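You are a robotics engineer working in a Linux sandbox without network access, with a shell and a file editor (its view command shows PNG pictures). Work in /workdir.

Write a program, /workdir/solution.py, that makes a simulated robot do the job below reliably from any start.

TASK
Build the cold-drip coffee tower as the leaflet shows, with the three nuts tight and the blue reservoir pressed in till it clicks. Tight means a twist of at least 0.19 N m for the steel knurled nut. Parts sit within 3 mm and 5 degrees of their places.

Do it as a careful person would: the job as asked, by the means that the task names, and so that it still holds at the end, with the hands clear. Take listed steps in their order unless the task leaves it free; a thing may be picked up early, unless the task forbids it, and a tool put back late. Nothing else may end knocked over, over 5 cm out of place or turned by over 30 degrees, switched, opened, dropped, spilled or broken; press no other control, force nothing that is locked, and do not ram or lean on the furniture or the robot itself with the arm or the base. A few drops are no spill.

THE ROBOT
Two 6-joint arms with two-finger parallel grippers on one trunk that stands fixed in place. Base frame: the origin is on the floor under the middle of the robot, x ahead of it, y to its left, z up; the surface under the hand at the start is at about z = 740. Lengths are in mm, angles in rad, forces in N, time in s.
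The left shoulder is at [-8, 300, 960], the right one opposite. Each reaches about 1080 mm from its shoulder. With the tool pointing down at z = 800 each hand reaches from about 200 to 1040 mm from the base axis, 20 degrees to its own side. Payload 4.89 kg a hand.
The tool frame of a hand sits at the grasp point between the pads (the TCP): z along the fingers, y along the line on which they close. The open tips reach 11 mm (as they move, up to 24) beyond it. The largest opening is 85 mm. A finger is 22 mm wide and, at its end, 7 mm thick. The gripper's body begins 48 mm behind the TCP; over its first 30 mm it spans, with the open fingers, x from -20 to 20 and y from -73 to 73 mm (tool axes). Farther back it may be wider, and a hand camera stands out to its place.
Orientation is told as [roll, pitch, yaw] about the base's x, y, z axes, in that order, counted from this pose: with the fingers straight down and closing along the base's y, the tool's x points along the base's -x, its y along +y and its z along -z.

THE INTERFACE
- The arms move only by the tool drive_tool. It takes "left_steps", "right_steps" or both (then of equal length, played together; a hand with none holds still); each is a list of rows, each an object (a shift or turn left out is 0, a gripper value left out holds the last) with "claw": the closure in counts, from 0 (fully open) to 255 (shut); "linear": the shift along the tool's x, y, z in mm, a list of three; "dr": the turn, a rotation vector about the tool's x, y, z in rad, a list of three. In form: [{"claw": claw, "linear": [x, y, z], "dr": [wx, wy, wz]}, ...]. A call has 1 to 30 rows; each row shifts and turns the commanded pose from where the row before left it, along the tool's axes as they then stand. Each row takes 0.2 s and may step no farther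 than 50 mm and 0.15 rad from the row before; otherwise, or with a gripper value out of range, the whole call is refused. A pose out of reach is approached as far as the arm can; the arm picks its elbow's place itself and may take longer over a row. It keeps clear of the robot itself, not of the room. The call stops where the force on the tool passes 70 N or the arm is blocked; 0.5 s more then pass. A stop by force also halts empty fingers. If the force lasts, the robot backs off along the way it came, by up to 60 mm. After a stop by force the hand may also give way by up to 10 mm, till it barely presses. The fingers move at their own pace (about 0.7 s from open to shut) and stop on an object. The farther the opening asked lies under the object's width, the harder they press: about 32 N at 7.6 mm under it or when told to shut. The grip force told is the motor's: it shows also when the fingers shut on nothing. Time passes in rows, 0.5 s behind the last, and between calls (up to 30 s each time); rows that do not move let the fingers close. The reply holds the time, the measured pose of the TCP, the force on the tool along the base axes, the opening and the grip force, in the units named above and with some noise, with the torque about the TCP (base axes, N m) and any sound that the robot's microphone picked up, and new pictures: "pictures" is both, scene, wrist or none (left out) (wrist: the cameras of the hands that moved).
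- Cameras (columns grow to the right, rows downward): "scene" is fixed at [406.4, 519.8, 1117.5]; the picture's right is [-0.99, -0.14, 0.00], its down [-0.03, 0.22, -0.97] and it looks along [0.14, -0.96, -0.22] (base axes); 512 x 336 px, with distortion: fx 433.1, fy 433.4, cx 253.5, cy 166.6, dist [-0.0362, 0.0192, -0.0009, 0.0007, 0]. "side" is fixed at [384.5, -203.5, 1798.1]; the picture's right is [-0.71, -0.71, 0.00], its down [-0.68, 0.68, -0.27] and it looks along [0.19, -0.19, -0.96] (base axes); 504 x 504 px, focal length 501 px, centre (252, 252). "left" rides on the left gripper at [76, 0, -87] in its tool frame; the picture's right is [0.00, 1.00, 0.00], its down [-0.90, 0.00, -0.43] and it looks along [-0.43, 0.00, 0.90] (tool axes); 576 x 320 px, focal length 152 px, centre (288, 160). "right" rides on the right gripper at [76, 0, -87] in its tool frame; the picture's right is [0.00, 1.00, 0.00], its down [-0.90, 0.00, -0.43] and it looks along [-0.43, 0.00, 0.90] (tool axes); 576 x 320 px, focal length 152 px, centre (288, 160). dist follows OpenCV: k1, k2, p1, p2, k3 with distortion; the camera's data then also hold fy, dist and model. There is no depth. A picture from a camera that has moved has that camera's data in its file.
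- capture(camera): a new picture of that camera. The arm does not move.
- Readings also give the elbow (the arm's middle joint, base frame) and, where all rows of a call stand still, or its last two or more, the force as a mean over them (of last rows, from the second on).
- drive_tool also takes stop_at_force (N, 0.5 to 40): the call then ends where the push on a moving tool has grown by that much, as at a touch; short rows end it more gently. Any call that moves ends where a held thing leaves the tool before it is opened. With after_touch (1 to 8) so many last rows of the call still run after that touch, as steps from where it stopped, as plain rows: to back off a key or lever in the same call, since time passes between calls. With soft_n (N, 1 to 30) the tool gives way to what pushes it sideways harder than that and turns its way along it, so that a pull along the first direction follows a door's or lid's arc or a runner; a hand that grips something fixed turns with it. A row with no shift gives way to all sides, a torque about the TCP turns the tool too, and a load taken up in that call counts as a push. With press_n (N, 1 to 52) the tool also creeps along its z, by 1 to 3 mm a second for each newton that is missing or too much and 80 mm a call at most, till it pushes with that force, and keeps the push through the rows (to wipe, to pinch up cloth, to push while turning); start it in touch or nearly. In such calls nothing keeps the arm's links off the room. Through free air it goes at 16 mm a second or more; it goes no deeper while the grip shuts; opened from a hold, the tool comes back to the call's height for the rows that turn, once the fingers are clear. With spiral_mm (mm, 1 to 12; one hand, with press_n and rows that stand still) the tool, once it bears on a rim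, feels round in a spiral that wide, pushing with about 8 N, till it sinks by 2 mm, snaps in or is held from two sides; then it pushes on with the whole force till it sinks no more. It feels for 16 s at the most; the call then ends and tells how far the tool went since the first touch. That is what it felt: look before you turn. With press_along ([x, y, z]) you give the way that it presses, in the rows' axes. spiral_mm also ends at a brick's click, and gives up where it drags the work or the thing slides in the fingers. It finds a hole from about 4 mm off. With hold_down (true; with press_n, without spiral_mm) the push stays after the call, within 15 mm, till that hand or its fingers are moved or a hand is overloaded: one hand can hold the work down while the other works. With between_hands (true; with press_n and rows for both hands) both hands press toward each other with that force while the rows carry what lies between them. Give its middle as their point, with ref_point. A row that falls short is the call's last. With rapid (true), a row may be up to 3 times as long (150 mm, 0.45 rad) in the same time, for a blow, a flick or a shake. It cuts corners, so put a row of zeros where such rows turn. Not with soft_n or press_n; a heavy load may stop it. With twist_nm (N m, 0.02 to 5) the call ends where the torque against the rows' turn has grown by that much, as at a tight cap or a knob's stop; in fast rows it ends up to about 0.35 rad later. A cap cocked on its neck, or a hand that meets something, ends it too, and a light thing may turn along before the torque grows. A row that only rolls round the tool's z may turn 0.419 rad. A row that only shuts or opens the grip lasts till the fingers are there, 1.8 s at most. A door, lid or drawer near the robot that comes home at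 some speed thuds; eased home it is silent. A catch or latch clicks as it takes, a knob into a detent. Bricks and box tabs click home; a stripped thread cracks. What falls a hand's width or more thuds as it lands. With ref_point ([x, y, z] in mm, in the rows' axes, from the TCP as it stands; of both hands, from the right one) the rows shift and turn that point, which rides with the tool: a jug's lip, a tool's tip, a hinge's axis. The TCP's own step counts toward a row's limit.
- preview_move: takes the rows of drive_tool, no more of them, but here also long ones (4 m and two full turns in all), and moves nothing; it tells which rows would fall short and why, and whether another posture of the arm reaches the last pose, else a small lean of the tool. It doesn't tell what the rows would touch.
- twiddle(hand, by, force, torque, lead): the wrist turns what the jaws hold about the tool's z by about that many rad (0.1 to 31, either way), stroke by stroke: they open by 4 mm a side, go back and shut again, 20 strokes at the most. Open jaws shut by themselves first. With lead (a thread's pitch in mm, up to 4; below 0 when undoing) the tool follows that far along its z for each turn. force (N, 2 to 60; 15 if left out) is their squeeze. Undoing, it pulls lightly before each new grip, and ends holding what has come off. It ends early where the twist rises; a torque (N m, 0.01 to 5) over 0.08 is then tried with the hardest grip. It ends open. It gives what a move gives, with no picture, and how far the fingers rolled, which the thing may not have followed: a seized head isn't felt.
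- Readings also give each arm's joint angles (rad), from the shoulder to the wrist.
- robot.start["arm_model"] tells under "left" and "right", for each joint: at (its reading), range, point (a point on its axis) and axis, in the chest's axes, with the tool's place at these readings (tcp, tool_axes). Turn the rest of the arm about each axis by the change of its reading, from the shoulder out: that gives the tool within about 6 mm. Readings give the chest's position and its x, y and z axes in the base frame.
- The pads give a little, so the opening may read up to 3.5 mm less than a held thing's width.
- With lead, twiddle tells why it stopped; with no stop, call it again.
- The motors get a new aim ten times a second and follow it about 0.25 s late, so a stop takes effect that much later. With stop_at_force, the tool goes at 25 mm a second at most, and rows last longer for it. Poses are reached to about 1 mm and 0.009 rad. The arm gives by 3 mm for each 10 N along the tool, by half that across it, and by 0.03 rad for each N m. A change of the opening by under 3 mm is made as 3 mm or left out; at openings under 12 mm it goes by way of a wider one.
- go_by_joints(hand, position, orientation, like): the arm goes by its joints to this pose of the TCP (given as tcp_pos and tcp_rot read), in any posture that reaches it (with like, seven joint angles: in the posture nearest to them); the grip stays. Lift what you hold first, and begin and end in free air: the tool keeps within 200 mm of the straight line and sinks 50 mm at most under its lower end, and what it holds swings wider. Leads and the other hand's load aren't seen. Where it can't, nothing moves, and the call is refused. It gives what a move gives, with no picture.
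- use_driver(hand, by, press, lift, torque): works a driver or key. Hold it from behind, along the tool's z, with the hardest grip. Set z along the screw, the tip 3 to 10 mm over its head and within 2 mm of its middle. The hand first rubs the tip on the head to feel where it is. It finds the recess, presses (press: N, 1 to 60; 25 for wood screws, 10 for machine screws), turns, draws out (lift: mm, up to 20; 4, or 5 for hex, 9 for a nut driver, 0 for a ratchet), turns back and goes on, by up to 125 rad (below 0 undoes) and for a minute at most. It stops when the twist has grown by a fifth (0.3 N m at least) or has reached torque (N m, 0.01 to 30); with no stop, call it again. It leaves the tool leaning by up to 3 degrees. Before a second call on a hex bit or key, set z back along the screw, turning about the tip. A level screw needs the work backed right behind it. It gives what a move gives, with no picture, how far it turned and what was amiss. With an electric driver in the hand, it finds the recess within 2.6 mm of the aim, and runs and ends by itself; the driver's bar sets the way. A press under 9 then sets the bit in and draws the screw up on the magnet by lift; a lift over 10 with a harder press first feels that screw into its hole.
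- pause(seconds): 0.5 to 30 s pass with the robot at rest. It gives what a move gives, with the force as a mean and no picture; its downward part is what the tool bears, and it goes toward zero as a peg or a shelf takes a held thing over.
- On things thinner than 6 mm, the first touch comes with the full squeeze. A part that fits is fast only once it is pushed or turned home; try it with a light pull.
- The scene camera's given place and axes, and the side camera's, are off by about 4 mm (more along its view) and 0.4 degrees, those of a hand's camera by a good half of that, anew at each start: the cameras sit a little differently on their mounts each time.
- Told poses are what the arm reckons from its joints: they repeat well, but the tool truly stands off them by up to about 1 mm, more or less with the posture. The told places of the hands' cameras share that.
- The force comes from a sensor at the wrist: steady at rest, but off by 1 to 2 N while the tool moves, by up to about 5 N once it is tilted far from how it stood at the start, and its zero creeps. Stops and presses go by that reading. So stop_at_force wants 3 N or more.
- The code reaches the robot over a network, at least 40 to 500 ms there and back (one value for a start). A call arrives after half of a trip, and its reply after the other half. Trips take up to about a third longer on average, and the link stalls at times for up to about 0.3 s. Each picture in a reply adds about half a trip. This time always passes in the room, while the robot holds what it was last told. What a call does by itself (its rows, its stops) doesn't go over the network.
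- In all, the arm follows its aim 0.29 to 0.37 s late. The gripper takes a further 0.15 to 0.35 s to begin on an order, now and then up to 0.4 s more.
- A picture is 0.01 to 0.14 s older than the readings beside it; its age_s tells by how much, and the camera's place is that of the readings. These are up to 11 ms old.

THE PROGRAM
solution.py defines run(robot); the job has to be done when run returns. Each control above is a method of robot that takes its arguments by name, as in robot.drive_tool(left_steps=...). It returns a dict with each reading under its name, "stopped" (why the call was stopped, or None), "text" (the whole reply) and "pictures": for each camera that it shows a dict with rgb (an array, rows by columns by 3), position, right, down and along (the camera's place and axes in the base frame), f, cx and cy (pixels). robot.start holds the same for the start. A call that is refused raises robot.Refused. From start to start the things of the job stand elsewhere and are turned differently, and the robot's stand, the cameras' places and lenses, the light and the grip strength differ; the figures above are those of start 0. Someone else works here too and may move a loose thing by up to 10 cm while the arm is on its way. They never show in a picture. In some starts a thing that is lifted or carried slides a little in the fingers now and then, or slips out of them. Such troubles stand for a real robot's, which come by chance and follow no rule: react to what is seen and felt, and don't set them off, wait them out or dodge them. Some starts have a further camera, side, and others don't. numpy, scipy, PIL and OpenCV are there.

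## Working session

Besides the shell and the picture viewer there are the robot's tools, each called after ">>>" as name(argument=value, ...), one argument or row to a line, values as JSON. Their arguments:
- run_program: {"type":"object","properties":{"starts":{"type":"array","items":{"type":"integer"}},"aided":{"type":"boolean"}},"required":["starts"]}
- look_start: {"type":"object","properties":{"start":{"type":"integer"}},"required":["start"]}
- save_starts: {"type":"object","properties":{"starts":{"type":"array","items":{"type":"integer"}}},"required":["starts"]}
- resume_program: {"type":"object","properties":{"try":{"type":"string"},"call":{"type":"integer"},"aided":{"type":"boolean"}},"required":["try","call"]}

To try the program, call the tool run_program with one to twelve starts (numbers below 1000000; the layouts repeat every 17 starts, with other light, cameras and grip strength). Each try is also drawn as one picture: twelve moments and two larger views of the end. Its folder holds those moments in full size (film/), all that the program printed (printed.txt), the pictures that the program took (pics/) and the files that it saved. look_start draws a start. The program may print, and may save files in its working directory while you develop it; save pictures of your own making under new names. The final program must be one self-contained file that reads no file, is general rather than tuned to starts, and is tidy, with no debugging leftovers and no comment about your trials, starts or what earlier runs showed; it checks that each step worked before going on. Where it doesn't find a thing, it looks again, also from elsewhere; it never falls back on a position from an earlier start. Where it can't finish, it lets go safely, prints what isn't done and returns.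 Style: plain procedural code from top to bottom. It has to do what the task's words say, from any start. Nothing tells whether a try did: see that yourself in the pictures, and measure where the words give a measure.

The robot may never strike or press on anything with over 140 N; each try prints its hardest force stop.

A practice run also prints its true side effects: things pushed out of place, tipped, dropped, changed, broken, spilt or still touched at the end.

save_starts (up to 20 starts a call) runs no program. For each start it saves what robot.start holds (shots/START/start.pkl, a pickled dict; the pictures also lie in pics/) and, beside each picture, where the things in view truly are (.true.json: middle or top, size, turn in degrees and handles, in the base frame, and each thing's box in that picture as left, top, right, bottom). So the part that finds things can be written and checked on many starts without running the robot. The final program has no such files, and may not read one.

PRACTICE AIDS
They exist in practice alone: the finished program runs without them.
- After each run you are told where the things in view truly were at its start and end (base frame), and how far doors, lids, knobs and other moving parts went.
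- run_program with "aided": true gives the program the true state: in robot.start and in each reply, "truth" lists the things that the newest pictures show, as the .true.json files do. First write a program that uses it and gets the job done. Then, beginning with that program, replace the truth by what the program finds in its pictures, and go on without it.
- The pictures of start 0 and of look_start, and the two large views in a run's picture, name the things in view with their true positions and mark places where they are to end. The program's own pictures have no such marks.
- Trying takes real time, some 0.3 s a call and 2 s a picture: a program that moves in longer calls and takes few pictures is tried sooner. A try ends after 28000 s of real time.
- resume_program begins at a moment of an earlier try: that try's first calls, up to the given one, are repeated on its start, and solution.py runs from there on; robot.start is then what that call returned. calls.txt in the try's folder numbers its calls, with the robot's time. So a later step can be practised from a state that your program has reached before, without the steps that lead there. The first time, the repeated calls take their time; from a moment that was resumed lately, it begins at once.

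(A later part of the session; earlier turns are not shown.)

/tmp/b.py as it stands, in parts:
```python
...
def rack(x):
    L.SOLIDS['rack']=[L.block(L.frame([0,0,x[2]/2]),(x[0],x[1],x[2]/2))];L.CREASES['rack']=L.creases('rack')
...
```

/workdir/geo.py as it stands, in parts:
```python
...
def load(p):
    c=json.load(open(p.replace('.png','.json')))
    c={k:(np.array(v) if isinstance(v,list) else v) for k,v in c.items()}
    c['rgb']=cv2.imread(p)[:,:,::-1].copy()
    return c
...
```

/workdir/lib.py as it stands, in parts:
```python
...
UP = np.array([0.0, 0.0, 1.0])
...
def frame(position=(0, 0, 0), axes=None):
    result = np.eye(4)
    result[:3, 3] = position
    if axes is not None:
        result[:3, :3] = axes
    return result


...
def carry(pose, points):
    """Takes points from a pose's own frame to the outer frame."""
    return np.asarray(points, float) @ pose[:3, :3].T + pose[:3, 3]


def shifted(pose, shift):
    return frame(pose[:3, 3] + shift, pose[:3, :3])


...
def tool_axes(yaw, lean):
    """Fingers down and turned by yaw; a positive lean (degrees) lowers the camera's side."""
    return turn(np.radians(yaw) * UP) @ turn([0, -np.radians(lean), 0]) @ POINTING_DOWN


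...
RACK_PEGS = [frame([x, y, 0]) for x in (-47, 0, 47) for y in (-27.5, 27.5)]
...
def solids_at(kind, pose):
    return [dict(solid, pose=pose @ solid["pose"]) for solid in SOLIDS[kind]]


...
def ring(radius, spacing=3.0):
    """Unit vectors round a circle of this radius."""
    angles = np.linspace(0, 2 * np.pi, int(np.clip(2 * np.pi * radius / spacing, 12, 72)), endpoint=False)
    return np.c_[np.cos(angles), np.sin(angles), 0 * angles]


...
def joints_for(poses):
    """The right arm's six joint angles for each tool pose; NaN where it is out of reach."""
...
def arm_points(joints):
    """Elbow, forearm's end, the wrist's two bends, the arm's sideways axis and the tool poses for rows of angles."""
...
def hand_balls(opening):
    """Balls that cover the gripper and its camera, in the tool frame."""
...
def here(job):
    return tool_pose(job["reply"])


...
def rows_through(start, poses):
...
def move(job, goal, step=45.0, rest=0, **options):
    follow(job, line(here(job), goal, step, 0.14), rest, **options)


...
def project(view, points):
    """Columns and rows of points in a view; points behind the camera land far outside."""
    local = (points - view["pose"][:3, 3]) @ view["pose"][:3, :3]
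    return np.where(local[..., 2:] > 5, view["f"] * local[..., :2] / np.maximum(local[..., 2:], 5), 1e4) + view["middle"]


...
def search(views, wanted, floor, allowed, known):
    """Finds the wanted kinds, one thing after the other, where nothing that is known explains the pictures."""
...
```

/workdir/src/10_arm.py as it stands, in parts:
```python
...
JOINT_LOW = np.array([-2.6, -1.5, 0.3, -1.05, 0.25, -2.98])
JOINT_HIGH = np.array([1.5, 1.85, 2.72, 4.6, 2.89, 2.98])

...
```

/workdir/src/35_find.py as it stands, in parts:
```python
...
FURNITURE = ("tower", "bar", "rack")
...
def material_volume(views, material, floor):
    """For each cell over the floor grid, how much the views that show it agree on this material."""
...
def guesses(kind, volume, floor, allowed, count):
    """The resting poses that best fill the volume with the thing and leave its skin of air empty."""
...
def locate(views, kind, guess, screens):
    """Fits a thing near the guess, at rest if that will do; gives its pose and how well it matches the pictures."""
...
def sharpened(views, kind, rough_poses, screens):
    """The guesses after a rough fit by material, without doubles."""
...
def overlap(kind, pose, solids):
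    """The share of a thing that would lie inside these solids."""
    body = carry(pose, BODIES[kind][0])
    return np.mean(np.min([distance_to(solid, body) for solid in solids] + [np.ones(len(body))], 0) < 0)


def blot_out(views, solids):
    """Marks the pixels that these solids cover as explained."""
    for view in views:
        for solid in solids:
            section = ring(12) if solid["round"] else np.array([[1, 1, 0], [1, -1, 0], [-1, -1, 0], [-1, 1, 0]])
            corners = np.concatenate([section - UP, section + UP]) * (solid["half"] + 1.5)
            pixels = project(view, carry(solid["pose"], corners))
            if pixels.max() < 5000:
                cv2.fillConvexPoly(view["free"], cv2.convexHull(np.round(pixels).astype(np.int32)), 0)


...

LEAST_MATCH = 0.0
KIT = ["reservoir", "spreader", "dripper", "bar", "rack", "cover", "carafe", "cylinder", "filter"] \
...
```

```bash
cd /workdir && cat tfind.py viz.py label.py showf.py par.sh mk fake.py dev_geo.py
```

```text
from label import *
import time,os
def find_all(V,log=True):
    t=time.time()
    mat=L.mat_colour(V[:3],(450,-560),(780,-250))
    for v in V[:3]: L.tell_materials(v,mat)
    fl=L.floor_grid((380,-480),(920,0),4)
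    tw=L.search(V[:3],['tower'],fl,np.ones(fl.shape[:2]),[])[0]
    T=tw['pose'];mat=L.mat_colour(V,T[:2,3]+[-300,-370],T[:2,3]+[240,85])
    for v in V: L.tell_materials(v,mat,T)
    T2,sc=L.locate(V,'tower',T,[])
    fl=L.floor_grid(T[:2,3]+[-360,-410],T[:2,3]+[280,200],4);rel=fl-T[:3,3]
    al=L.on_bench(T,fl)
    F=L.search(V,L.KIT,fl,al,L.solids_at('tower',T2))
    return [dict(kind='tower',pose=T2,score=sc,all=[],first=tw['score'])]+F,time.time()-t
if __name__=='__main__':
  for s in map(int,sys.argv[1:]):
    V,m=survey(s);F,t=find_all(V);TT=truth_things(tr.truth(s));txt=''
    for f in F:
        e=min([L.differs(f['kind'],f['pose'],p) for k,p in TT if k==f['kind']]+[999])
        others=[sc for p,sc in f['all'] if all(L.differs(f['kind'],p,g['pose'])>8 for g in F if g['kind']==f['kind'])]
        tilt=np.degrees(np.arccos(min(f['pose'][2,2],1)))
        txt+=f" {f['kind'][:3]} {f['score']:.2f}/{max(others+[0]):.2f}"+(f" e{e:.0f}" if 3<e<999 else '')+(f" t{tilt:.0f} z{L.lowest(f['kind'],f['pose'])-740:.0f}" if tilt>.1 else '')+';'
    print(s,f'{t:.0f}s',txt,flush=True)
    pickle.dump([(f['kind'],f['pose']) for f in F],open(f'data/found{s}.pkl','wb'))
    cv2.imwrite(f'v/f{s}.png',np.vstack([whole(V[i],[(f['kind'],f['pose']) for f in F],k=1.6) [:330,100:820] for i in (4,6)]))
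import numpy as np,cv2,pickle,sys
sys.path.insert(0,'/workdir')
import lib as L
np.set_printoptions(precision=2,suppress=True,linewidth=200)
def tile(view,things,centre,size=330,span=None,gain=1.4,text=''):
    p=L.project(view,np.array(centre,float));d=np.linalg.norm(centre-view['pose'][:3,3])
    half=(span or 50)*view['f']/max((centre-view['pose'][:3,3])@view['pose'][:3,2],20);k=size/2/half
    A=np.array([[k,0,size/2-k*p[0]],[0,k,size/2-k*p[1]]])
    im=cv2.convertScaleAbs(cv2.warpAffine(view['rgb'][:,:,::-1].copy(),A,(size,size),flags=cv2.INTER_CUBIC),alpha=gain)
    for kind,pose in things:
        P=L.outline(kind,pose,view['pose'][:3,3])[0];P=P[L.in_sight(view,P,[])]
        for q in L.project(view,P)@A[:,:2].T+A[:,2]:
            if abs(q).max()<5000: cv2.circle(im,(int(q[0]*8),int(q[1]*8)),9,(0,255,0),-1,cv2.LINE_AA,3)
    cv2.putText(im,text,(3,14),0,.45,(255,255,0),1)
    return im
def sheet(ims,n,path='/workdir/v/a.png'):
    ims=list(ims)
    while len(ims)%n: ims.append(ims[0]*0)
    cv2.imwrite(path,np.vstack([np.hstack(ims[i:i+n]) for i in range(0,len(ims),n)]))
def survey(s):
    pics,tr=pickle.load(open(f'/workdir/data/survey{s}.pkl','rb'));m=L.find_mount(pics)
    return [L.make_view(p,m,85) for p in pics],m
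def whole(view,things,k=2,gain=1.3):
    im=cv2.convertScaleAbs(cv2.resize(view['rgb'][:,:,::-1].copy(),None,fx=k,fy=k,interpolation=cv2.INTER_CUBIC),alpha=gain)
    for kind,pose in things:
        P=L.outline(kind,pose,view['pose'][:3,3])[0];P=P[L.in_sight(view,P,[])]
        for q in (L.project(view,P)+.5)*k-.5: cv2.circle(im,(int(q[0]*8),int(q[1]*8)),6,(0,255,0),-1,cv2.LINE_AA,3)
    return im
from viz import *
import tr
K={'coffee carafe':'carafe','copper sleeve':'sleeve','three-armed plate':'plate','grounds cylinder':'cylinder','white stone filter':'filter','black drip spreader':'spreader','brass dripper':'dripper','walnut reservoir cover':'cover','steel knurled nut':'nut'}
def truth_things(T):
    out=[]
    for t in T:
        k=K.get(t['name'])
        if k is None or t['tilt']>5: continue
        p=L.spun(L.frame([*t['centre'][:2],t['foot_top_z'][0]]),t['yaw']+90)
        if k=='plate': p=p@L.frame([-14,0,0])
        out.append((k,p))
    return out
def ids(view,things,grow=0):
    h,w=view['open'].shape;u,v=np.meshgrid(np.arange(w),np.arange(h))
    P=L.carry(view['pose'],np.stack([(u-view['middle'][0])/view['f'],(v-view['middle'][1])/view['f'],0*u+1],-1))
    eye=view['pose'][:3,3];best=np.full((h,w),np.inf);I=np.full((h,w),-1)
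    for i,(k,p) in enumerate(things):
        uv=L.project(view,L.carry(p,L.CREASES[k][:,0]));uv=uv[uv[:,0]<5000]
        if not len(uv): continue
        a=np.clip(uv.min(0)-5,0,[w,h]).astype(int);b=np.clip(uv.max(0)+5,0,[w,h]).astype(int);sl=np.s_[a[1]:b[1],a[0]:b[0]]
        for s in L.solids_at(k,p):
            d=L.first_hit(s,eye,P[sl],grow);m=d<best[sl];best[sl][m]=d[m];I[sl][m]=i
    ground=eye+(P-eye)*((740-eye[2])/np.minimum((P-eye)[...,2:],-1e-3))
    return I,ground
if __name__=='__main__':
    TW=pickle.load(open('towers.pkl','rb'));R={}
    for s in range(17):
        V,m=survey(s);T=tr.truth(s)
        car=[t for t in T if 'carafe' in t['name']][0]['centre']
        tw=TW[min(TW,key=lambda k:np.hypot(k[0]-car[0],k[1]-car[1]))]
        tw,sc=L.fit(V,'tower',L.frame([tw[0],tw[1],740]),L.SLIDING,reaches=(8,5,3,2))
        bar,sb=L.fit(V,'bar',L.spun(L.shifted(tw,[55,-222,0]),90),L.SLIDING,reaches=(8,5,3,2))
        th=[('tower',tw),('bar',bar)];txt=''
        for k,p in truth_things(T):
            q,c=L.fit(V,k,p,L.SLIDING);th.append((k,q));txt+=f" {k[:3]}{np.round(q[:2,3]-p[:2,3],1)}{c:.2f}" if k!='sleeve' else ''
        print(s,tw[:2,3],round(np.degrees(np.arctan2(tw[1,0],tw[0,0])),1),round(sc,2),'bar',bar[:2,3]-tw[:2,3],round(sb,2),txt.replace('  ',' '))
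        R[s]=th
    pickle.dump(R,open('labels.pkl','wb'))
from label import *
def show(cases,n=3,size=235,cols=8):
    ims=[]
    for s,kind,span in cases:
        V,m=survey(s);F=pickle.load(open(f'data/found{s}.pkl','rb'))
        c=np.array(kind,float) if not isinstance(kind,str) else [L.middle_of(k,p) for k,p in F if k==kind][0]
        vs=[v for v in V if L.in_sight(v,c[None],[])[0]];vs.sort(key=lambda v:np.linalg.norm(v['pose'][:3,3]-c))
        for v in (vs+vs+vs)[:n]: ims.append(tile(v,F,c,size=size,span=span,text=f'{s} {kind}'))
    sheet(ims,cols)
if __name__=='__main__':
    show([(2,'dripper',70),(3,'reservoir',70),(4,'reservoir',70),(6,'reservoir',70),(11,'reservoir',70),(3,'cylinder',70),(13,'tower',150),(8,[520,-655,750],120),(6,'bar',130),(3,'bar',130)],4)
#!/bin/bash
# usage: par.sh script.py a b c d ...   (splits args over 2 procs)
export OMP_NUM_THREADS=1 OPENBLAS_NUM_THREADS=1; S=$1; shift; A=(); B=(); i=0
for x in "$@"; do if ((i++%2)); then B+=($x); else A+=($x); fi; done
python3 $S ${A[@]} > /tmp/o1 2>&1 & python3 $S ${B[@]} > /tmp/o2 2>&1; wait; cat /tmp/o1 /tmp/o2
#!/bin/bash
# usage: ./mk [dev_main.py]  -> solution.py ; always also lib.py
cd /workdir; cat src/*.py > lib.py
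if [ -n "$1" ]; then cat lib.py "$1" > solution.py; else cp lib.py solution.py; fi
python3 -m py_compile solution.py
# kinematic stand-in for the robot, for offline checks
import numpy as np, pickle
from scipy.spatial.transform import Rotation as Rot
class Fake:
    def __init__(s,n,S):
        s.S=S;s.start=pickle.load(open(f'/workdir/shots/{n}/start.pkl','rb'));s.p=S.tool_pose(s.start);s.t=0;s.gap=85.2
    def drive_tool(s,right_steps=(),left_steps=(),**k):
        for r in right_steps:
            assert np.linalg.norm(r.get('linear',[0,0,0]))<=50 and np.linalg.norm(r.get('dr',[0,0,0]))<=.15,r
            s.p=s.p@s.S.frame(r.get('linear',[0,0,0]),s.S.turn(r.get('dr',[0,0,0])));s.t+=.2
        r=dict(s.start);r.update(right_tcp_pos=s.p[:3,3].tolist(),right_tcp_rot=Rot.from_matrix(s.p[:3,:3]@s.S.POINTING_DOWN).as_euler('xyz').tolist(),stopped=None,time=s.t)
        return r
import pickle, sys, time
sys.path.insert(0,'/workdir')
import tr
def carried_balls(job): return hand_balls(85)
def solids_of(job): return job['solids']
def dev_world(s, T):
    T=np.r_[T,0.]
    S=[block(frame(T+[150,0,TABLE-100]),[510,900,100]), block(frame(T+[0,-500,1000]),[2000,100,1000]),
       block(frame(T+[258,-170,TABLE],turn([0,0.465,0]))@frame([20,0,155]),[22,215,160]),
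       block(frame(T+[220,420,TABLE]),[260,300,170]), block(frame([0,0,400]),[180,600,400]),
       drum(frame(T+[0,0,TABLE]),78,0,24), block(frame(T+[55,-225,TABLE]),[30,120,24])]
    for a in np.radians([0,120,240]): S.append(drum(frame(T+[55*np.cos(a),55*np.sin(a),TABLE]),8,0,236))
    for t in tr.truth(s):
        S.append(drum(frame(np.r_[t['centre'][:2],0]),t['size'][0]/2+(20 if 'sleeve' in t['name'] else 8 if 'plate' in t['name'] else 0)*(1),740,t['foot_top_z'][1]))
    return S
def eye(pose): return carry(pose,[75.75,0,-87.1])
def view_pose(job,target,lean,dist,yaws,cam_z=None,up=10):
    best=None
    for d in dist:
        P=[]
        for yaw in yaws:
            A=tool_axes(yaw,lean)
            look=A@turn([0,-0.444,0])@UP
            h=unit(look*[1,1,0])
            c=np.array(target)-d*h; c[2]=cam_z
            P.append(frame(c-A@[75.75,0,-87.1],A))
        r=clearance(P,hand_balls(85),job['solids'])
        if r.max()>5: return P[int(np.argmax(r))],d,yaws[int(np.argmax(r))]
    return None,None,None
def run(robot):
    job={'robot':robot,'reply':robot.start}
    L=tool_pose(robot.start,'left')
    a=frame([L[0,3],L[1,3],1100],L[:3,:3]); b=frame([450,250,1300],L[:3,:3])
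    robot.drive_tool(left_steps=rows_through(L,line(L,a,45)+line(a,b,45)))
    job['solids']=dev_world(0,(633,-297))+[drum(frame([800,-470,740]),55,0,70),drum(frame([478,-350,740]),1,0,1)]
    job['solids'].append(drum(frame([418,-450,740]),25,0,20))
    out=[]
    T=np.array([633,-297,740.])
    todo=[('carafe',[478,-241,740]),('cylinder',[541,-438,740]),('nut',[445,-380,740]),('filter',[503,-530,740]),('cover',[586,-529,740]),('spreader',[558,-622,740]),('dripper',[745,-620,740]),('res',[800,-470,740]),('base',T),('bar',[688,-520,740]),('rack',[400,-557,740]),('plate',[799,-274,740])]
    for name,p in todo:
        for lean,cz in ((45,775),(30,800),(20,830)):
            goal,d,yaw=view_pose(job,p,lean,range(60,220,10),list(range(-170,180,10)),cz)
            if goal is None: print(name,lean,'none'); continue
            t=time.time()
            try: travel(job,goal,rest=2,pictures='wrist')
            except Trouble as e: print(name,e); continue
            print(name,lean,cz,d,yaw,np.round(apart(here(job),goal),3),job['reply']['time'],job['reply']['right_force'])
            out.append((name,job['reply']['pictures']['right'],here(job)))
    for cz,lean in ((960,60),(990,40),(880,60)):
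      for yaws in (range(-20,21,10),range(-80,-39,10),range(40,81,10)):
        goal,d,yaw=view_pose(job,T,lean,range(90,260,10),list(yaws),cz)
        if goal is None: continue
        try: travel(job,goal,rest=2,pictures='wrist')
        except Trouble as e: print(e); continue
        print('rods',lean,cz,d,yaw,np.round(apart(here(job),goal),3),job['reply']['time'],job['reply']['right_force'],job['reply']['right_joint angles'],joints_for(goal).round(2))
        if apart(here(job),goal)[0]>3: print(job['reply']['text'])
        out.append(('rods',job['reply']['pictures']['right'],here(job)))
    pickle.dump(out,open('geo0.pkl','wb'))
```

View /workdir/start0/pics/000_side.png

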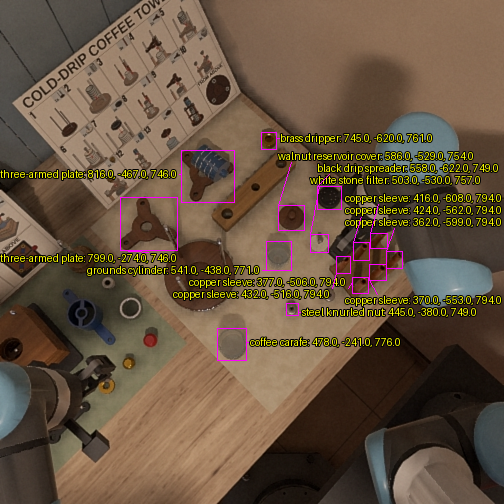

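View /workdir/start0/pics/000_scene.png

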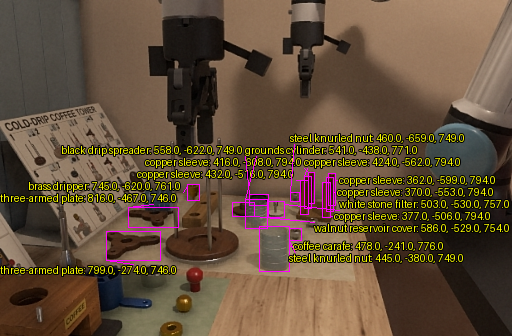

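```bash
cd /workdir && ls -ld --time-style=full-iso runs/* | awk '{print $7,$9}' | cut -c1-8,19- | tr '\n' ' '; echo; ls runs/009_start0; tail -3 runs/009_start0/calls.txt; for d in runs/00[4-8]*; do echo $d $(ls -l --time-style=full-iso $d/pics/*.png | awk '{print substr($7,1,8)}' | sort | sed -n '1p;$p' | tr '\n' ' ') $(tail -1 $d/calls.txt | cut -c1-50); done; python3 -c "
import pickle;s=pickle.load(open('shots/0/start.pkl','rb'));print(s.keys())"
```

```text
16:49:11 runs/002_start3 16:51:41 runs/003_start0 16:57:19 runs/004_start0 17:04:23 runs/005_start0 17:04:25 runs/005_start1 17:06:02 runs/006_start10 17:06:54 runs/006_start11 17:06:27 runs/006_start12 17:06:27 runs/006_start13 17:06:29 runs/006_start2 17:06:56 runs/006_start3 17:06:59 runs/006_start4 17:06:32 runs/006_start5 17:06:53 runs/006_start6 17:05:58 runs/006_start7 17:05:58 runs/006_start8 17:06:00 runs/006_start9 17:08:10 runs/007_start14 17:08:14 runs/007_start15 17:08:08 runs/007_start16 17:21:19 runs/008_start0 17:26:38 runs/009_start0 
calls.txt
film
film.png
geo0.pkl
pics
printed.txt
solution.py
42 198.9 s drive_tool
43 217.2 s drive_tool
44 219.2 s drive_tool
runs/004_start0 00:00:00 00:00:00 47 80.3 s drive_tool
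runs/005_start0 00:00:00 00:00:00 16 30.6 s drive_tool
runs/005_start1 00:00:00 00:00:00 16 32.4 s drive_tool
runs/006_start10 00:00:00 00:00:00 16 32.7 s drive_tool
runs/006_start11 00:00:00 00:00:00 16 29.4 s drive_tool
runs/006_start12 00:00:00 00:00:00 16 28.6 s drive_tool
runs/006_start13 00:00:00 00:00:00 16 29.7 s drive_tool
runs/006_start2 00:00:00 00:00:00 16 28.1 s drive_tool
runs/006_start3 00:00:00 00:00:00 16 28.3 s drive_tool
runs/006_start4 00:00:00 00:00:00 16 29.5 s drive_tool
runs/006_start5 00:00:00 00:00:00 16 34.3 s drive_tool
runs/006_start6 00:00:00 00:00:00 16 27.4 s drive_tool
runs/006_start7 00:00:00 00:00:00 16 27.3 s drive_tool
runs/006_start8 00:00:00 00:00:00 16 29.5 s drive_tool
runs/006_start9 00:00:00 00:00:00 16 30.8 s drive_tool
runs/007_start14 00:00:00 00:00:00 16 30.9 s drive_tool
runs/007_start15 00:00:00 00:00:00 16 36.7 s drive_tool
runs/007_start16 00:00:00 00:00:00 16 29.6 s drive_tool
runs/008_start0 00:00:00 00:00:00 51 215.2 s drive_tool
dict_keys(['stopped', 'text', 'time', 'left_tcp_pos', 'left_tcp_rot', 'left_force', 'left_moment', 'left_finger_gap', 'left_grip_force', 'left_joint angles', 'left_elbow', 'right_tcp_pos', 'right_tcp_rot', 'right_force', 'right_moment', 'right_finger_gap', 'right_grip_force', 'right_joint angles', 'right_elbow', 'chest position', 'chest axes', 'pictures', 'arm_model'])
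```

```bash
cd /workdir && cat > /tmp/sc.py <<'E'
from viz import *
for q in ([0.33,0.41,1.95,2.68,2.59,1.19],[0.314,0.293,1.897,2.552,2.538,1.141]):
    b,e,k,w,s,P=L.arm_points(np.array(q));B=L.hand_balls(85);H=L.carry(P[0],B[:,:3]);a=b[0];d=e[0]-a
    t=np.clip((H-a)@d/(d@d),0,1);D=np.linalg.norm(H-a-t[:,None]*d,axis=1)-B[:,3];i=D.argmin();print(D.min(),B[i],t[i],P[0,:3,3],len(B))
E
cp /tmp/sc.py sc.py && python3 sc.py; rm sc.py; grep -n "body" -B2 -A12 runs/009_start0/printed.txt | head -40
```

```text
65.22135118027191 [ -8.   -62.77 -89.83   7.  ] 1.0 [ 632.41 -300.16  982.61] 605
69.82633126987017 [ -8.   -62.77 -89.83   7.  ] 1.0 [ 635.73 -301.63 1046.33] 605
54-right_joint angles: [0.314, 0.293, 0.0, 1.897, 2.552, 2.538, 1.141]
55-right_elbow: [175.0, -375.1, 1367.0]
56:right hand out of reach, approached as far as the arm can: row 14 (row 14: the arm would meet the robot's body; short by 7.0 mm and 0.052 rad)
57-right joints allow a turn about the tool's z of: [1.92, -4.189]
58-chest position: [-0.0, 0.0, 959.9]
59-chest axes: [[1.0, 0.0, 0.0], [0.0, 1.0, 0.0], [0.0, 0.0, 1.0]]
60-rods 60 960 110 60 [0.633 0.008] 171.1 [0.4, -1.7, -0.9] [-0.405, 0.22, 0.0, 2.182, 2.597, 0.543, -1.346] [[-0.41  0.22  2.19  2.61  0.54 -1.34]]
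61-rods 40 990 90 0 [0.455 0.004] 176.1 [0.2, -0.8, -0.1] [-0.024, 0.213, 0.0, 2.164, 3.077, 1.557, -0.016] [[-0.03  0.21  2.16  3.07  1.55 -0.02]]
62-rods 40 990 120 -60 [0.791 0.005] 180.6 [-0.2, 0.7, 0.7] [0.246, 0.302, 0.0, 1.899, 2.431, 2.234, 1.213] [[0.25 0.3  1.9  2.42 2.24 1.22]]
63-rods 40 990 120 60 [0.586 0.008] 187.6 [0.6, -0.8, -0.8] [-0.305, 0.155, 0.0, 2.073, 2.409, 0.899, -1.286] [[-0.31  0.15  2.07  2.41  0.89 -1.29]]
64-rods 60 880 170 0 [0.809 0.008] 193.5 [-0.5, 0.1, -0.6] [-0.04, 0.539, 0.0, 2.519, 4.11, 1.531, -0.019] [[-0.04  0.53  2.52  4.09  1.54 -0.02]]
65-rods 60 880 140 -40 [0.875 0.002] 198.9 [-0.5, 1.5, 0.0] [0.33, 0.574, 0.0, 2.164, 3.466, 2.407, 0.693] [[0.33 0.57 2.16 3.47 2.4  0.69]]
66-rods 60 880 140 80 [1.046 0.005] 219.2 [0.8, -1.9, -0.9] [-0.452, 0.403, 0.0, 1.979, 1.946, 0.588, -2.08] [[-0.45  0.4   1.98  1.94  0.59 -2.09]]
```

```bash
cd /workdir && cat > dev_prev.py <<'E'
import pickle
def run(robot):
    job={'robot':robot,'reply':robot.start}
    move(job,frame([600,-400,1150],tool_axes(0,0)))
    q0=joints_for(here(job))[0];rng=np.random.default_rng(1);out=[]
    for n in range(260):
        q=np.array([rng.uniform(-.8,.5),rng.uniform(-.2,.9),rng.uniform(1.2,2.7),rng.uniform(.3,4.4),rng.choice([rng.uniform(.25,.9),rng.uniform(2.1,2.89),rng.uniform(2.1,2.89),rng.uniform(.5,2.6)]),rng.uniform(-3,3)])
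        Q=np.linspace(q0,q,31)[1:];P=arm_points(Q)[-1]
        r=robot.preview_move(right_steps=rows_through(here(job),list(P)))
        out.append((Q,r['text'] if isinstance(r,dict) else r))
        if n<4: print(r if n==0 else r['text'])
    pickle.dump(out,open('prev.pkl','wb'))
E
./mk dev_prev.py
```

```text
(no output)
```

>>> run_program(
  starts=[0],
  aided=true,
)

```text
start 0: the program ran to its end; ended at 61 s after 261 calls; force stops 0; side effects: none; picture: runs/010_start0/film.png
truly, at the start (base frame, mm): coffee carafe middle [478.0, -241.0, 776.0], turned -156.0 degrees; copper sleeve middle [377.0, -506.0, 794.0], turned -100.0 degrees; copper sleeve middle [370.0, -553.0, 794.0], turned -100.0 degrees; copper sleeve middle [362.0, -599.0, 794.0], turned -100.0 degrees; three-armed plate middle [799.0, -274.0, 746.0], turned -4.0 degrees; copper sleeve middle [432.0, -516.0, 794.0], turned -100.0 degrees; copper sleeve middle [424.0, -562.0, 794.0], turned -100.0 degrees; copper sleeve middle [416.0, -608.0, 794.0], turned -100.0 degrees; three-armed plate middle [816.0, -467.0, 746.0], turned -92.0 degrees; grounds cylinder middle [541.0, -438.0, 771.0], turned -109.0 degrees; white stone filter middle [503.0, -530.0, 757.0], turned -71.0 degrees; black drip spreader middle [558.0, -622.0, 749.0], turned -128.0 degrees; brass dripper middle [745.0, -620.0, 761.0], turned 59.0 degrees; walnut reservoir cover middle [586.0, -529.0, 754.0], turned -72.0 degrees; steel knurled nut middle [460.0, -659.0, 749.0], turned 174.0 degrees; steel knurled nut middle [445.0, -380.0, 749.0], turned 60.0 degrees
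truly, at the end (base frame, mm): coffee carafe middle [478.0, -241.0, 776.0], turned -156.0 degrees; copper sleeve middle [377.0, -506.0, 794.0], turned -100.0 degrees; copper sleeve middle [370.0, -553.0, 794.0], turned -100.0 degrees; copper sleeve middle [362.0, -599.0, 794.0], turned -100.0 degrees; three-armed plate middle [799.0, -274.0, 746.0], turned -4.0 degrees; copper sleeve middle [432.0, -516.0, 794.0], turned -100.0 degrees; copper sleeve middle [424.0, -562.0, 794.0], turned -100.0 degrees; copper sleeve middle [416.0, -608.0, 794.0], turned -100.0 degrees; three-armed plate middle [816.0, -467.0, 746.0], turned -92.0 degrees; grounds cylinder middle [541.0, -438.0, 771.0], turned -109.0 degrees; white stone filter middle [503.0, -530.0, 757.0], turned -71.0 degrees; black drip spreader middle [558.0, -622.0, 749.0], turned -128.0 degrees; brass dripper middle [745.0, -620.0, 761.0], turned 59.0 degrees; walnut reservoir cover middle [586.0, -529.0, 754.0], turned -72.0 degrees; steel knurled nut middle [460.0, -659.0, 749.0], turned 174.0 degrees; steel knurled nut middle [445.0, -380.0, 749.0], turned 60.0 degrees
 'copper sleeve', 'centre': [377.0, -506.0, 794.0], 'size': [16.0, 16.0, 84.0], 'yaw': -100.0, 'tilt': 0, 'foot_top_z': [752.0, 836.0]}, {'name': 'copper sleeve', 'centre': [370.0, -553.0, 794.0], 'size': [16.0, 16.0, 84.0], 'yaw': -100.0, 'tilt': 0, 'foot_top_z': [752.0, 836.0]}, {'name': 'copper sleeve', 'centre': [362.0, -599.0, 794.0], 'size': [16.0, 16.0, 84.0], 'yaw': -100.0, 'tilt': 0, 'foot_top_z': [752.0, 836.0]}, {'name': 'three-armed plate', 'centre': [799.0, -274.0, 746.0], 'size': [125.0, 112.0, 12.0], 'yaw': -4.0, 'tilt': 0, 'foot_top_z': [740.0, 752.0]}, {'name': 'copper sleeve', 'centre': [432.0, -516.0, 794.0], 'size': [16.0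, 16.0, 84.0], 'yaw': -100.0, 'tilt': 0, 'foot_top_z': [752.0, 836.0]}, {'name': 'copper sleeve', 'centre': [424.0, -562.0, 794.0], 'size': [16.0, 16.0, 84.0], 'yaw': -100.0, 'tilt': 0, 'foot_top_z': [752.0, 836.0]}, {'name': 'copper sleeve', 'centre': [416.0, -608.0, 794.0], 'size': [16.0, 16.0, 84.0], 'yaw': -100.0, 'tilt': 0, 'foot_top_z': [752.0, 836.0]}, {'name': 'three-armed plate', 'centre': [816.0, -467.0, 746.0], 'size': [125.0, 112.0, 12.0], 'yaw': -92.0, 'tilt': 0, 'foot_top_z': [740.0, 752.0]}, {'name': 'grounds cylinder', 'centre': [541.0, -438.0, 771.0], 'size': [50.0, 50.0, 62.0], 'yaw': -109.0, 'tilt': 0, 'foot_top_z': [740.0, 802.0]}, {'name': 'white stone filter', 'centre': [503.0, -530.0, 757.0], 'size': [41.0, 41.0, 35.0], 'yaw': -71.0, 'tilt': 0, 'foot_top_z': [740.0, 775.0]}, {'name': 'black drip spreader', 'centre': [558.0, -622.0, 749.0], 'size': [52.0, 52.0, 18.0], 'yaw': -128.0, 'tilt': 0, 'foot_top_z': [740.0, 758.0]}, {'name': 'brass dripper', 'centre': [745.0, -620.0, 761.0], 'size': [34.0, 34.0, 42.0], 'yaw': 59.0, 'tilt': 0, 'foot_top_z': [740.0, 782.0]}, {'name': 'walnut reservoir cover', 'centre': [586.0, -529.0, 754.0], 'size': [58.0, 58.0, 28.0], 'yaw': -72.0, 'tilt': 0, 'foot_top_z': [740.0, 768.0]}, {'name': 'steel knurled nut', 'centre': [460.0, -659.0, 749.0], 'size': [25.0, 25.0, 19.0], 'yaw': 174.0, 'tilt': 0, 'foot_top_z': [740.0, 759.0]}, {'name': 'steel knurled nut', 'centre': [445.0, -380.0, 749.0], 'size': [25.0, 25.0, 19.0], 'yaw': 60.0, 'tilt': 0, 'foot_top_z': [740.0, 759.0]}], 'pictures': {}}
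every row is in reach
every row is in reach
right hand would fall short: row 30 (row 30: the arm would meet the other arm; short by 9.0 mm and 0.035 rad; no clear posture reaches the last pose from here; it does with the tool turned by [0.14, 0.227, -0.052] rad about the base axes)
```

```bash
cd /workdir && cat > sc.py <<'E'
from viz import *
import re,collections
D=pickle.load(open('runs/010_start0/prev.pkl','rb'));C=collections.Counter();B=L.hand_balls(85)
def feat(q):
    b,e,k,w,s,P=L.arm_points(q);H=L.carry(P[0],B[:,:3]);a=b[0];d=e[0]-a
    t=np.clip((H-a)@d/(d@d),0,1);Dd=np.linalg.norm(H-a-t[:,None]*d,axis=1)-B[:,3];i=Dd.argmin()
    T=[]
    for z in (0,-60,-120,-180):
        h=L.carry(P[0],[0,0,z]);tt=np.clip((h-a)@d/(d@d),0,1);T.append(np.linalg.norm(h-a-tt*d))
    return Dd.min(),B[i],np.array(T),P[0,:3,3]
good=[]
for Q,t in D:
    m=re.search(r'\(row (\d+): ([^;]*)',t)
    n=int(m.group(1)) if m else 31;why=m.group(2) if m else '';C[why]+=1
    good+=[(feat(q),q) for q in Q[:n-1][::-3]]
    if 'body' in why or 'itself' in why or 'own' in why:
        f=feat(Q[n-1])
        if f[3][0]>330: print(n,Q[n-1],round(f[0]),f[1],f[2].round(),f[3].round())
print(C)
good.sort(key=lambda g:g[0][0])
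for f,q in good[:8]: print('ok',q,round(f[0]),f[1],f[2].round())
E
python3 sc.py
```

```text
28 [-0.14  0.79  1.42  4.01  2.67 -2.66] 59 [ -8.    62.77 -89.83   7.  ] [172. 132. 108. 112.] [ 742. -599. 1145.]
27 [-0.2  -0.11  2.09  3.57  2.64  1.34] 62 [ -8.   -62.77 -89.83   7.  ] [175. 136. 117. 126.] [ 461. -583. 1328.]
25 [-0.03  0.48  1.9   1.56  2.63  1.26] 62 [ -8.   -62.77 -89.83   7.  ] [176. 138. 118. 127.] [ 508. -509.  899.]
27 [-0.43  0.11  2.34  3.18  2.64  0.66] 64 [  8.   -62.77 -89.83   7.  ] [176. 137. 118. 127.] [ 435. -677. 1061.]
26 [0.04 0.03 1.7  2.4  2.69 1.7 ] 70 [ -8.   -62.77 -89.83   7.  ] [171. 133. 115. 126.] [ 607. -482. 1303.]
26 [ 0.01  0.19  1.97  3.69  2.67 -2.43] 61 [ -8.    62.77 -89.83   7.  ] [173. 134. 116. 123.] [ 581. -496. 1256.]
26 [-0.11  0.41  2.07  2.    2.6   1.17] 64 [ -8.   -62.77 -89.83   7.  ] [179. 140. 120. 128.] [ 492. -541.  884.]
27 [-0.31  0.12  1.75  1.05  2.67  1.  ] 59 [  8.   -62.77 -89.83   7.  ] [173. 135. 116. 126.] [ 428. -623. 1117.]
24 [-0.56 -0.03  2.43  3.24  2.6   1.18] 64 [ -8.   -62.77 -89.83   7.  ] [179. 140. 120. 128.] [ 369. -702. 1091.]
30 [ 0.44  0.01  1.67  4.33  2.72 -1.7 ] 24 [  77.29   11.   -115.66    4.  ] [160. 113.  85.  93.] [ 418. -346. 1474.]
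28 [-0.74 -0.02  1.36  1.73  2.6   1.01] 64 [ -2.   -62.77 -89.83   7.  ] [179. 140. 120. 128.] [ 391. -822. 1395.]
29 [0.41 0.7  2.03 3.94 2.67 0.61] 60 [  8.   -62.77 -89.83   7.  ] [173. 134. 111. 115.] [ 614. -271.  978.]
28 [ 0.41 -0.1   1.39  0.61  2.73 -1.46] 59 [  8.    62.77 -89.83   7.  ] [167. 130. 112. 125.] [ 415. -363. 1355.]
30 [-0.17  0.79  2.39  3.53  2.75 -1.48] 61 [  8.    62.77 -89.83   7.  ] [167. 128. 111. 123.] [ 451. -578.  817.]
Counter({'': 206, "the arm would meet the robot's body": 37, 'the arm would meet the other arm': 17})
ok [-0.52 -0.12  2.3   4.24  2.82 -0.85] 10 [  77.29    3.67 -115.66    4.  ] [153. 107.  81.  93.]
ok [-0.46  0.17  1.93  1.12  2.84 -0.48] 13 [  97.16   11.   -106.21    4.  ] [161. 123. 107. 122.]
ok [ 0.39 -0.15  2.51  4.32  2.74 -1.06] 15 [  77.29   11.   -115.66    4.  ] [158. 112.  84.  93.]
ok [-0.43  0.16  1.88  1.16  2.71 -0.45] 22 [  97.16   -3.67 -106.21    4.  ] [170. 131. 113. 125.]
ok [ 0.2   0.74  2.5   1.63  2.7  -0.55] 23 [  97.16    3.67 -106.21    4.  ] [171. 132. 114. 125.]
ok [-0.49 -0.1   2.22  3.97  2.69 -0.79] 25 [  97.16   11.   -106.21    4.  ] [171. 131. 108. 113.]
ok [ 0.33 -0.15  2.22  2.1   2.66 -0.65] 26 [  97.16   11.   -106.21    4.  ] [174. 135. 116. 127.]
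ok [-0.24  0.76  1.78  2.37  2.67 -0.84] 32 [  97.16   11.   -106.21    4.  ] [173. 134. 116. 126.]
```

```bash
cd /workdir && python3 - <<'E'
import re
p='src/10_arm.py';s=open(p).read()
s=s.replace("4.6, 2.89, 2.98","4.6, 2.53, 2.98");open(p,'w').write(s)
p='src/35_find.py';s=open(p).read()
a=s.index("def blot_out");b=s.index("LEAST_MATCH = 0.0")
s=s[:a]+'''def blot_out(views, thing):
    """Marks a thing's pixels as explained; those of a flat one still count for whatever may stand on it."""
    kind = thing["kind"]
    for view in views:
        covered = np.zeros_like(view["free"])
        for solid in solids_at(kind, thing["pose"]):
            section = ring(12) if solid["round"] else np.array([[1, 1, 0], [1, -1, 0], [-1, -1, 0], [-1, 1, 0]])
            corners = np.concatenate([section - UP, section + UP]) * (solid["half"] + 1.5)
            pixels = project(view, carry(solid["pose"], corners))
            if pixels.max() < 5000:
                cv2.fillConvexPoly(covered, cv2.convexHull(np.round(pixels).astype(np.int32)), 1)
        if kind in FURNITURE or kind == "plate":
            for material in {MADE_OF[kind], "walnut"} | ({"steel"} if kind != "plate" else set()):
                view["shows"][material] = view["shows"][material] * (1 - covered)
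        else:
            view["free"] = view["free"] * (1 - covered)


def solids_for(things):
    return [solid for thing in things for solid in solids_at(thing["kind"], thing["pose"])]


def on_pegs(things):
    return [shifted(rack["pose"] @ peg, 12 * UP) for rack in things if rack["kind"] == "rack" for peg in RACK_PEGS]


def search(views, wanted, floor, allowed, known):
    """Finds the wanted kinds, one thing after the other, where nothing that is known explains the pictures."""
    views = [dict(view, free=view["open"], shows=dict(view["shows"])) for view in views]
    found = []
    for thing in known:
        blot_out(views, thing)
    for kind in (kind for kind in MADE_OF if kind in wanted):
        count, screens = wanted.count(kind), solids_for(known + found)
        volume = material_volume(views, MADE_OF[kind], floor)
        poses = sharpened(views, kind, guesses(kind, volume, floor, allowed, count), screens)
        fits = [locate(views, kind, pose, screens) for pose in poses + on_pegs(known + found) * (kind == "sleeve")]
        for pose, score in sorted(fits, key=lambda result: -result[1]):
            if count and score > LEAST_MATCH and overlap(kind, pose, solids_for(known + found)) < 0.05:
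                found.append({"kind": kind, "pose": pose, "score": score, "all": fits})
                blot_out(views, found[-1])
                count -= 1
    return found


'''+s[b:]
open(p,'w').write(s)
p='tfind.py';s=open(p).read()
s=s.replace("L.solids_at('tower',T2))","[dict(kind='tower',pose=T2)])")
s=s.replace("""txt+=f" {f['kind'][:3]} {f['score']:.2f}/{max(others+[0]):.2f}\"""","""
        if f['score']>.85 and f['score']-max(others+[0])>.15 and not 3<e<999 and tilt<.1: continue
        txt+=f" {f['kind'][:3]} {f['score']:.2f}/{max(others+[0]):.2f}\"""")
s=s.replace("print(s,f'{t:.0f}s',","print(s,f'{t:.0f}s',len(F),")
open(p,'w').write(s)
E
./mk && ./par.sh tfind.py $(seq 0 16)
```

```text
0 25s 21  res 1.03/0.92 t90 z12; dri 1.02/0.92; sle 1.04/0.96; sle 1.03/0.96; sle 0.99/0.96; sle 0.95/0.96; sle 0.93/0.96; sle 0.93/0.96; car 0.79/0.60; cyl 0.79/0.62; nut 0.93/0.72 e86; nut 0.68/0.72;
2 26s 21  rac 0.82/0.57; res 0.74/0.63 t89 z-6; dri 0.93/0.84 t67 z0; sle 1.01/0.96; sle 0.97/0.96; sle 0.93/0.96; sle 0.92/0.96; sle 0.88/0.96; sle 0.82/0.96; car 0.79/0.59; cyl 0.79/0.68; nut 0.96/0.84 e248; nut 0.77/0.84; nut 0.73/0.84;
4 28s 21  res 0.94/0.89 t147 z-0; sle 1.15/1.12; sle 1.13/1.12; sle 1.07/1.12; sle 1.06/1.12 e4 t2 z8; sle 1.04/1.12; sle 0.92/1.12; cyl 0.88/0.74 e3; nut 1.07/0.75 e173;
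6 27s 21  res 0.89/0.80 t86 z2; dri 1.01/0.93; sle 0.99/0.88; sle 0.93/0.88; sle 0.91/0.88; sle 0.90/0.88; sle 0.89/0.88; sle 0.88/0.88; car 0.80/0.59; cyl 0.76/0.52; nut 0.92/0.74 e150; nut 0.84/0.74; nut 0.71/0.74;
8 28s 21  rac 0.83/0.57; res 0.98/0.93 t90 z0; spr 0.73/0.46; dri 0.90/0.85; sle 0.93/0.89; sle 0.90/0.89; sle 0.85/0.89; sle 0.84/0.89 e8 t1 z19; sle 0.84/0.89; sle 0.83/0.89; car 0.71/0.63; cyl 0.77/0.64; fil 0.79/0.34; nut 0.94/0.80; nut 0.71/0.80 e92; nut 0.40/0.80 e19;
10 22s 21  res 1.03/0.98 t90 z0; sle 1.11/1.01; sle 1.06/1.01; sle 1.02/1.01; sle 1.02/1.01; sle 0.96/1.01; sle 0.94/1.01; cyl 0.83/0.70; nut 0.81/0.64 e225;
12 24s 21  res 1.17/1.07 t90 z0; sle 1.14/1.00; sle 1.07/1.00; sle 1.05/1.00; sle 1.04/1.00; sle 1.03/1.00; sle 1.02/1.00; car 0.71/0.58; nut 1.02/0.79 e188; nut 0.86/0.79;
14 26s 21  res 1.09/0.99 t90 z12; sle 1.09/0.98; sle 1.07/0.98; sle 1.05/0.98; sle 1.05/0.98; sle 0.98/0.98; sle 0.90/0.98; nut 1.03/0.87 e392; nut 0.90/0.87; nut 0.83/0.87;
16 27s 21  res 1.10/0.94 t90 z0; dri 0.73/1.14 e18 t10 z18; sle 1.13/1.00; sle 1.10/1.00; sle 1.06/1.00; sle 0.99/1.00; sle 0.98/1.00; sle 0.96/1.00; car 0.92/0.80; nut 0.83/0.84 e170;
1 28s 21  res 1.16/1.06 t90 z12; sle 1.13/1.05; sle 1.09/1.05; sle 1.09/1.05; sle 1.07/1.05; sle 1.01/1.05; sle 0.91/1.05; car 0.91/0.77; nut 1.02/0.74 e95;
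3 28s 21  rac 0.85/0.55; res 0.90/0.89 t69 z-1; dri 0.92/0.92 e17 t25 z0; sle 0.97/0.91; sle 0.91/0.91; sle 0.89/0.91; sle 0.88/0.91; sle 0.86/0.91; sle 0.86/0.91 e3; car 0.73/0.59; cyl 0.51/0.49 e16; fil 0.83/0.41; nut 0.85/0.73; nut 0.85/0.73 e103; nut 0.80/0.73;
5 29s 21  res 1.07/0.98 t90 z0; dri 1.01/0.88; sle 1.07/0.98; sle 1.01/0.98; sle 1.01/0.98; sle 1.00/0.98; sle 0.98/0.98; sle 0.94/0.98; car 0.83/0.72; nut 0.85/0.66 e57;
7 29s 21  res 1.12/1.04 t90 z0; sle 1.13/1.05; sle 1.11/1.05; sle 1.05/1.05; sle 1.03/1.05; sle 1.00/1.05; sle 0.89/1.05 e6 t2 z8; nut 0.97/0.75 e63;
9 27s 21  res 1.02/0.98 t90 z0; sle 1.08/0.95; sle 1.04/0.95; sle 1.00/0.95; sle 1.00/0.95; sle 0.99/0.95; sle 0.96/0.95; pla 1.17/0.51 e3; pla 1.17/0.51 e3; car 0.83/0.64; cyl 0.78/0.63 e4; nut 0.94/0.71 e243; nut 0.81/0.71;
11 27s 21  res 0.99/0.89 t18 z8; sle 1.17/1.04; sle 1.13/1.04; sle 1.12/1.04; sle 1.08/1.04; sle 1.05/1.04; sle 1.03/1.04 e6 t1 z17; car 0.78/0.63; nut 1.01/0.72 e207;
13 26s 21  tow 0.84/0.00; res 1.11/1.01 t90 z0; sle 1.16/1.03; sle 1.03/1.03; sle 1.01/1.03; sle 0.99/1.03; sle 0.89/1.03; sle 0.85/1.03; car 0.83/0.55; cyl 0.64/0.57 e10; fil 0.84/0.36; nut 0.46/0.64 e252 t65 z0; nut 0.44/0.64 e292;
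15 25s 21  res 0.97/0.44 t90 z0; dri 1.00/0.91; sle 1.07/0.97; sle 1.05/0.97; sle 1.01/0.97; sle 1.00/0.97; sle 0.97/0.97; sle 0.93/0.97; car 0.88/0.76; cyl 0.82/0.63; nut 1.01/0.69 e141; nut 0.76/0.69;
```

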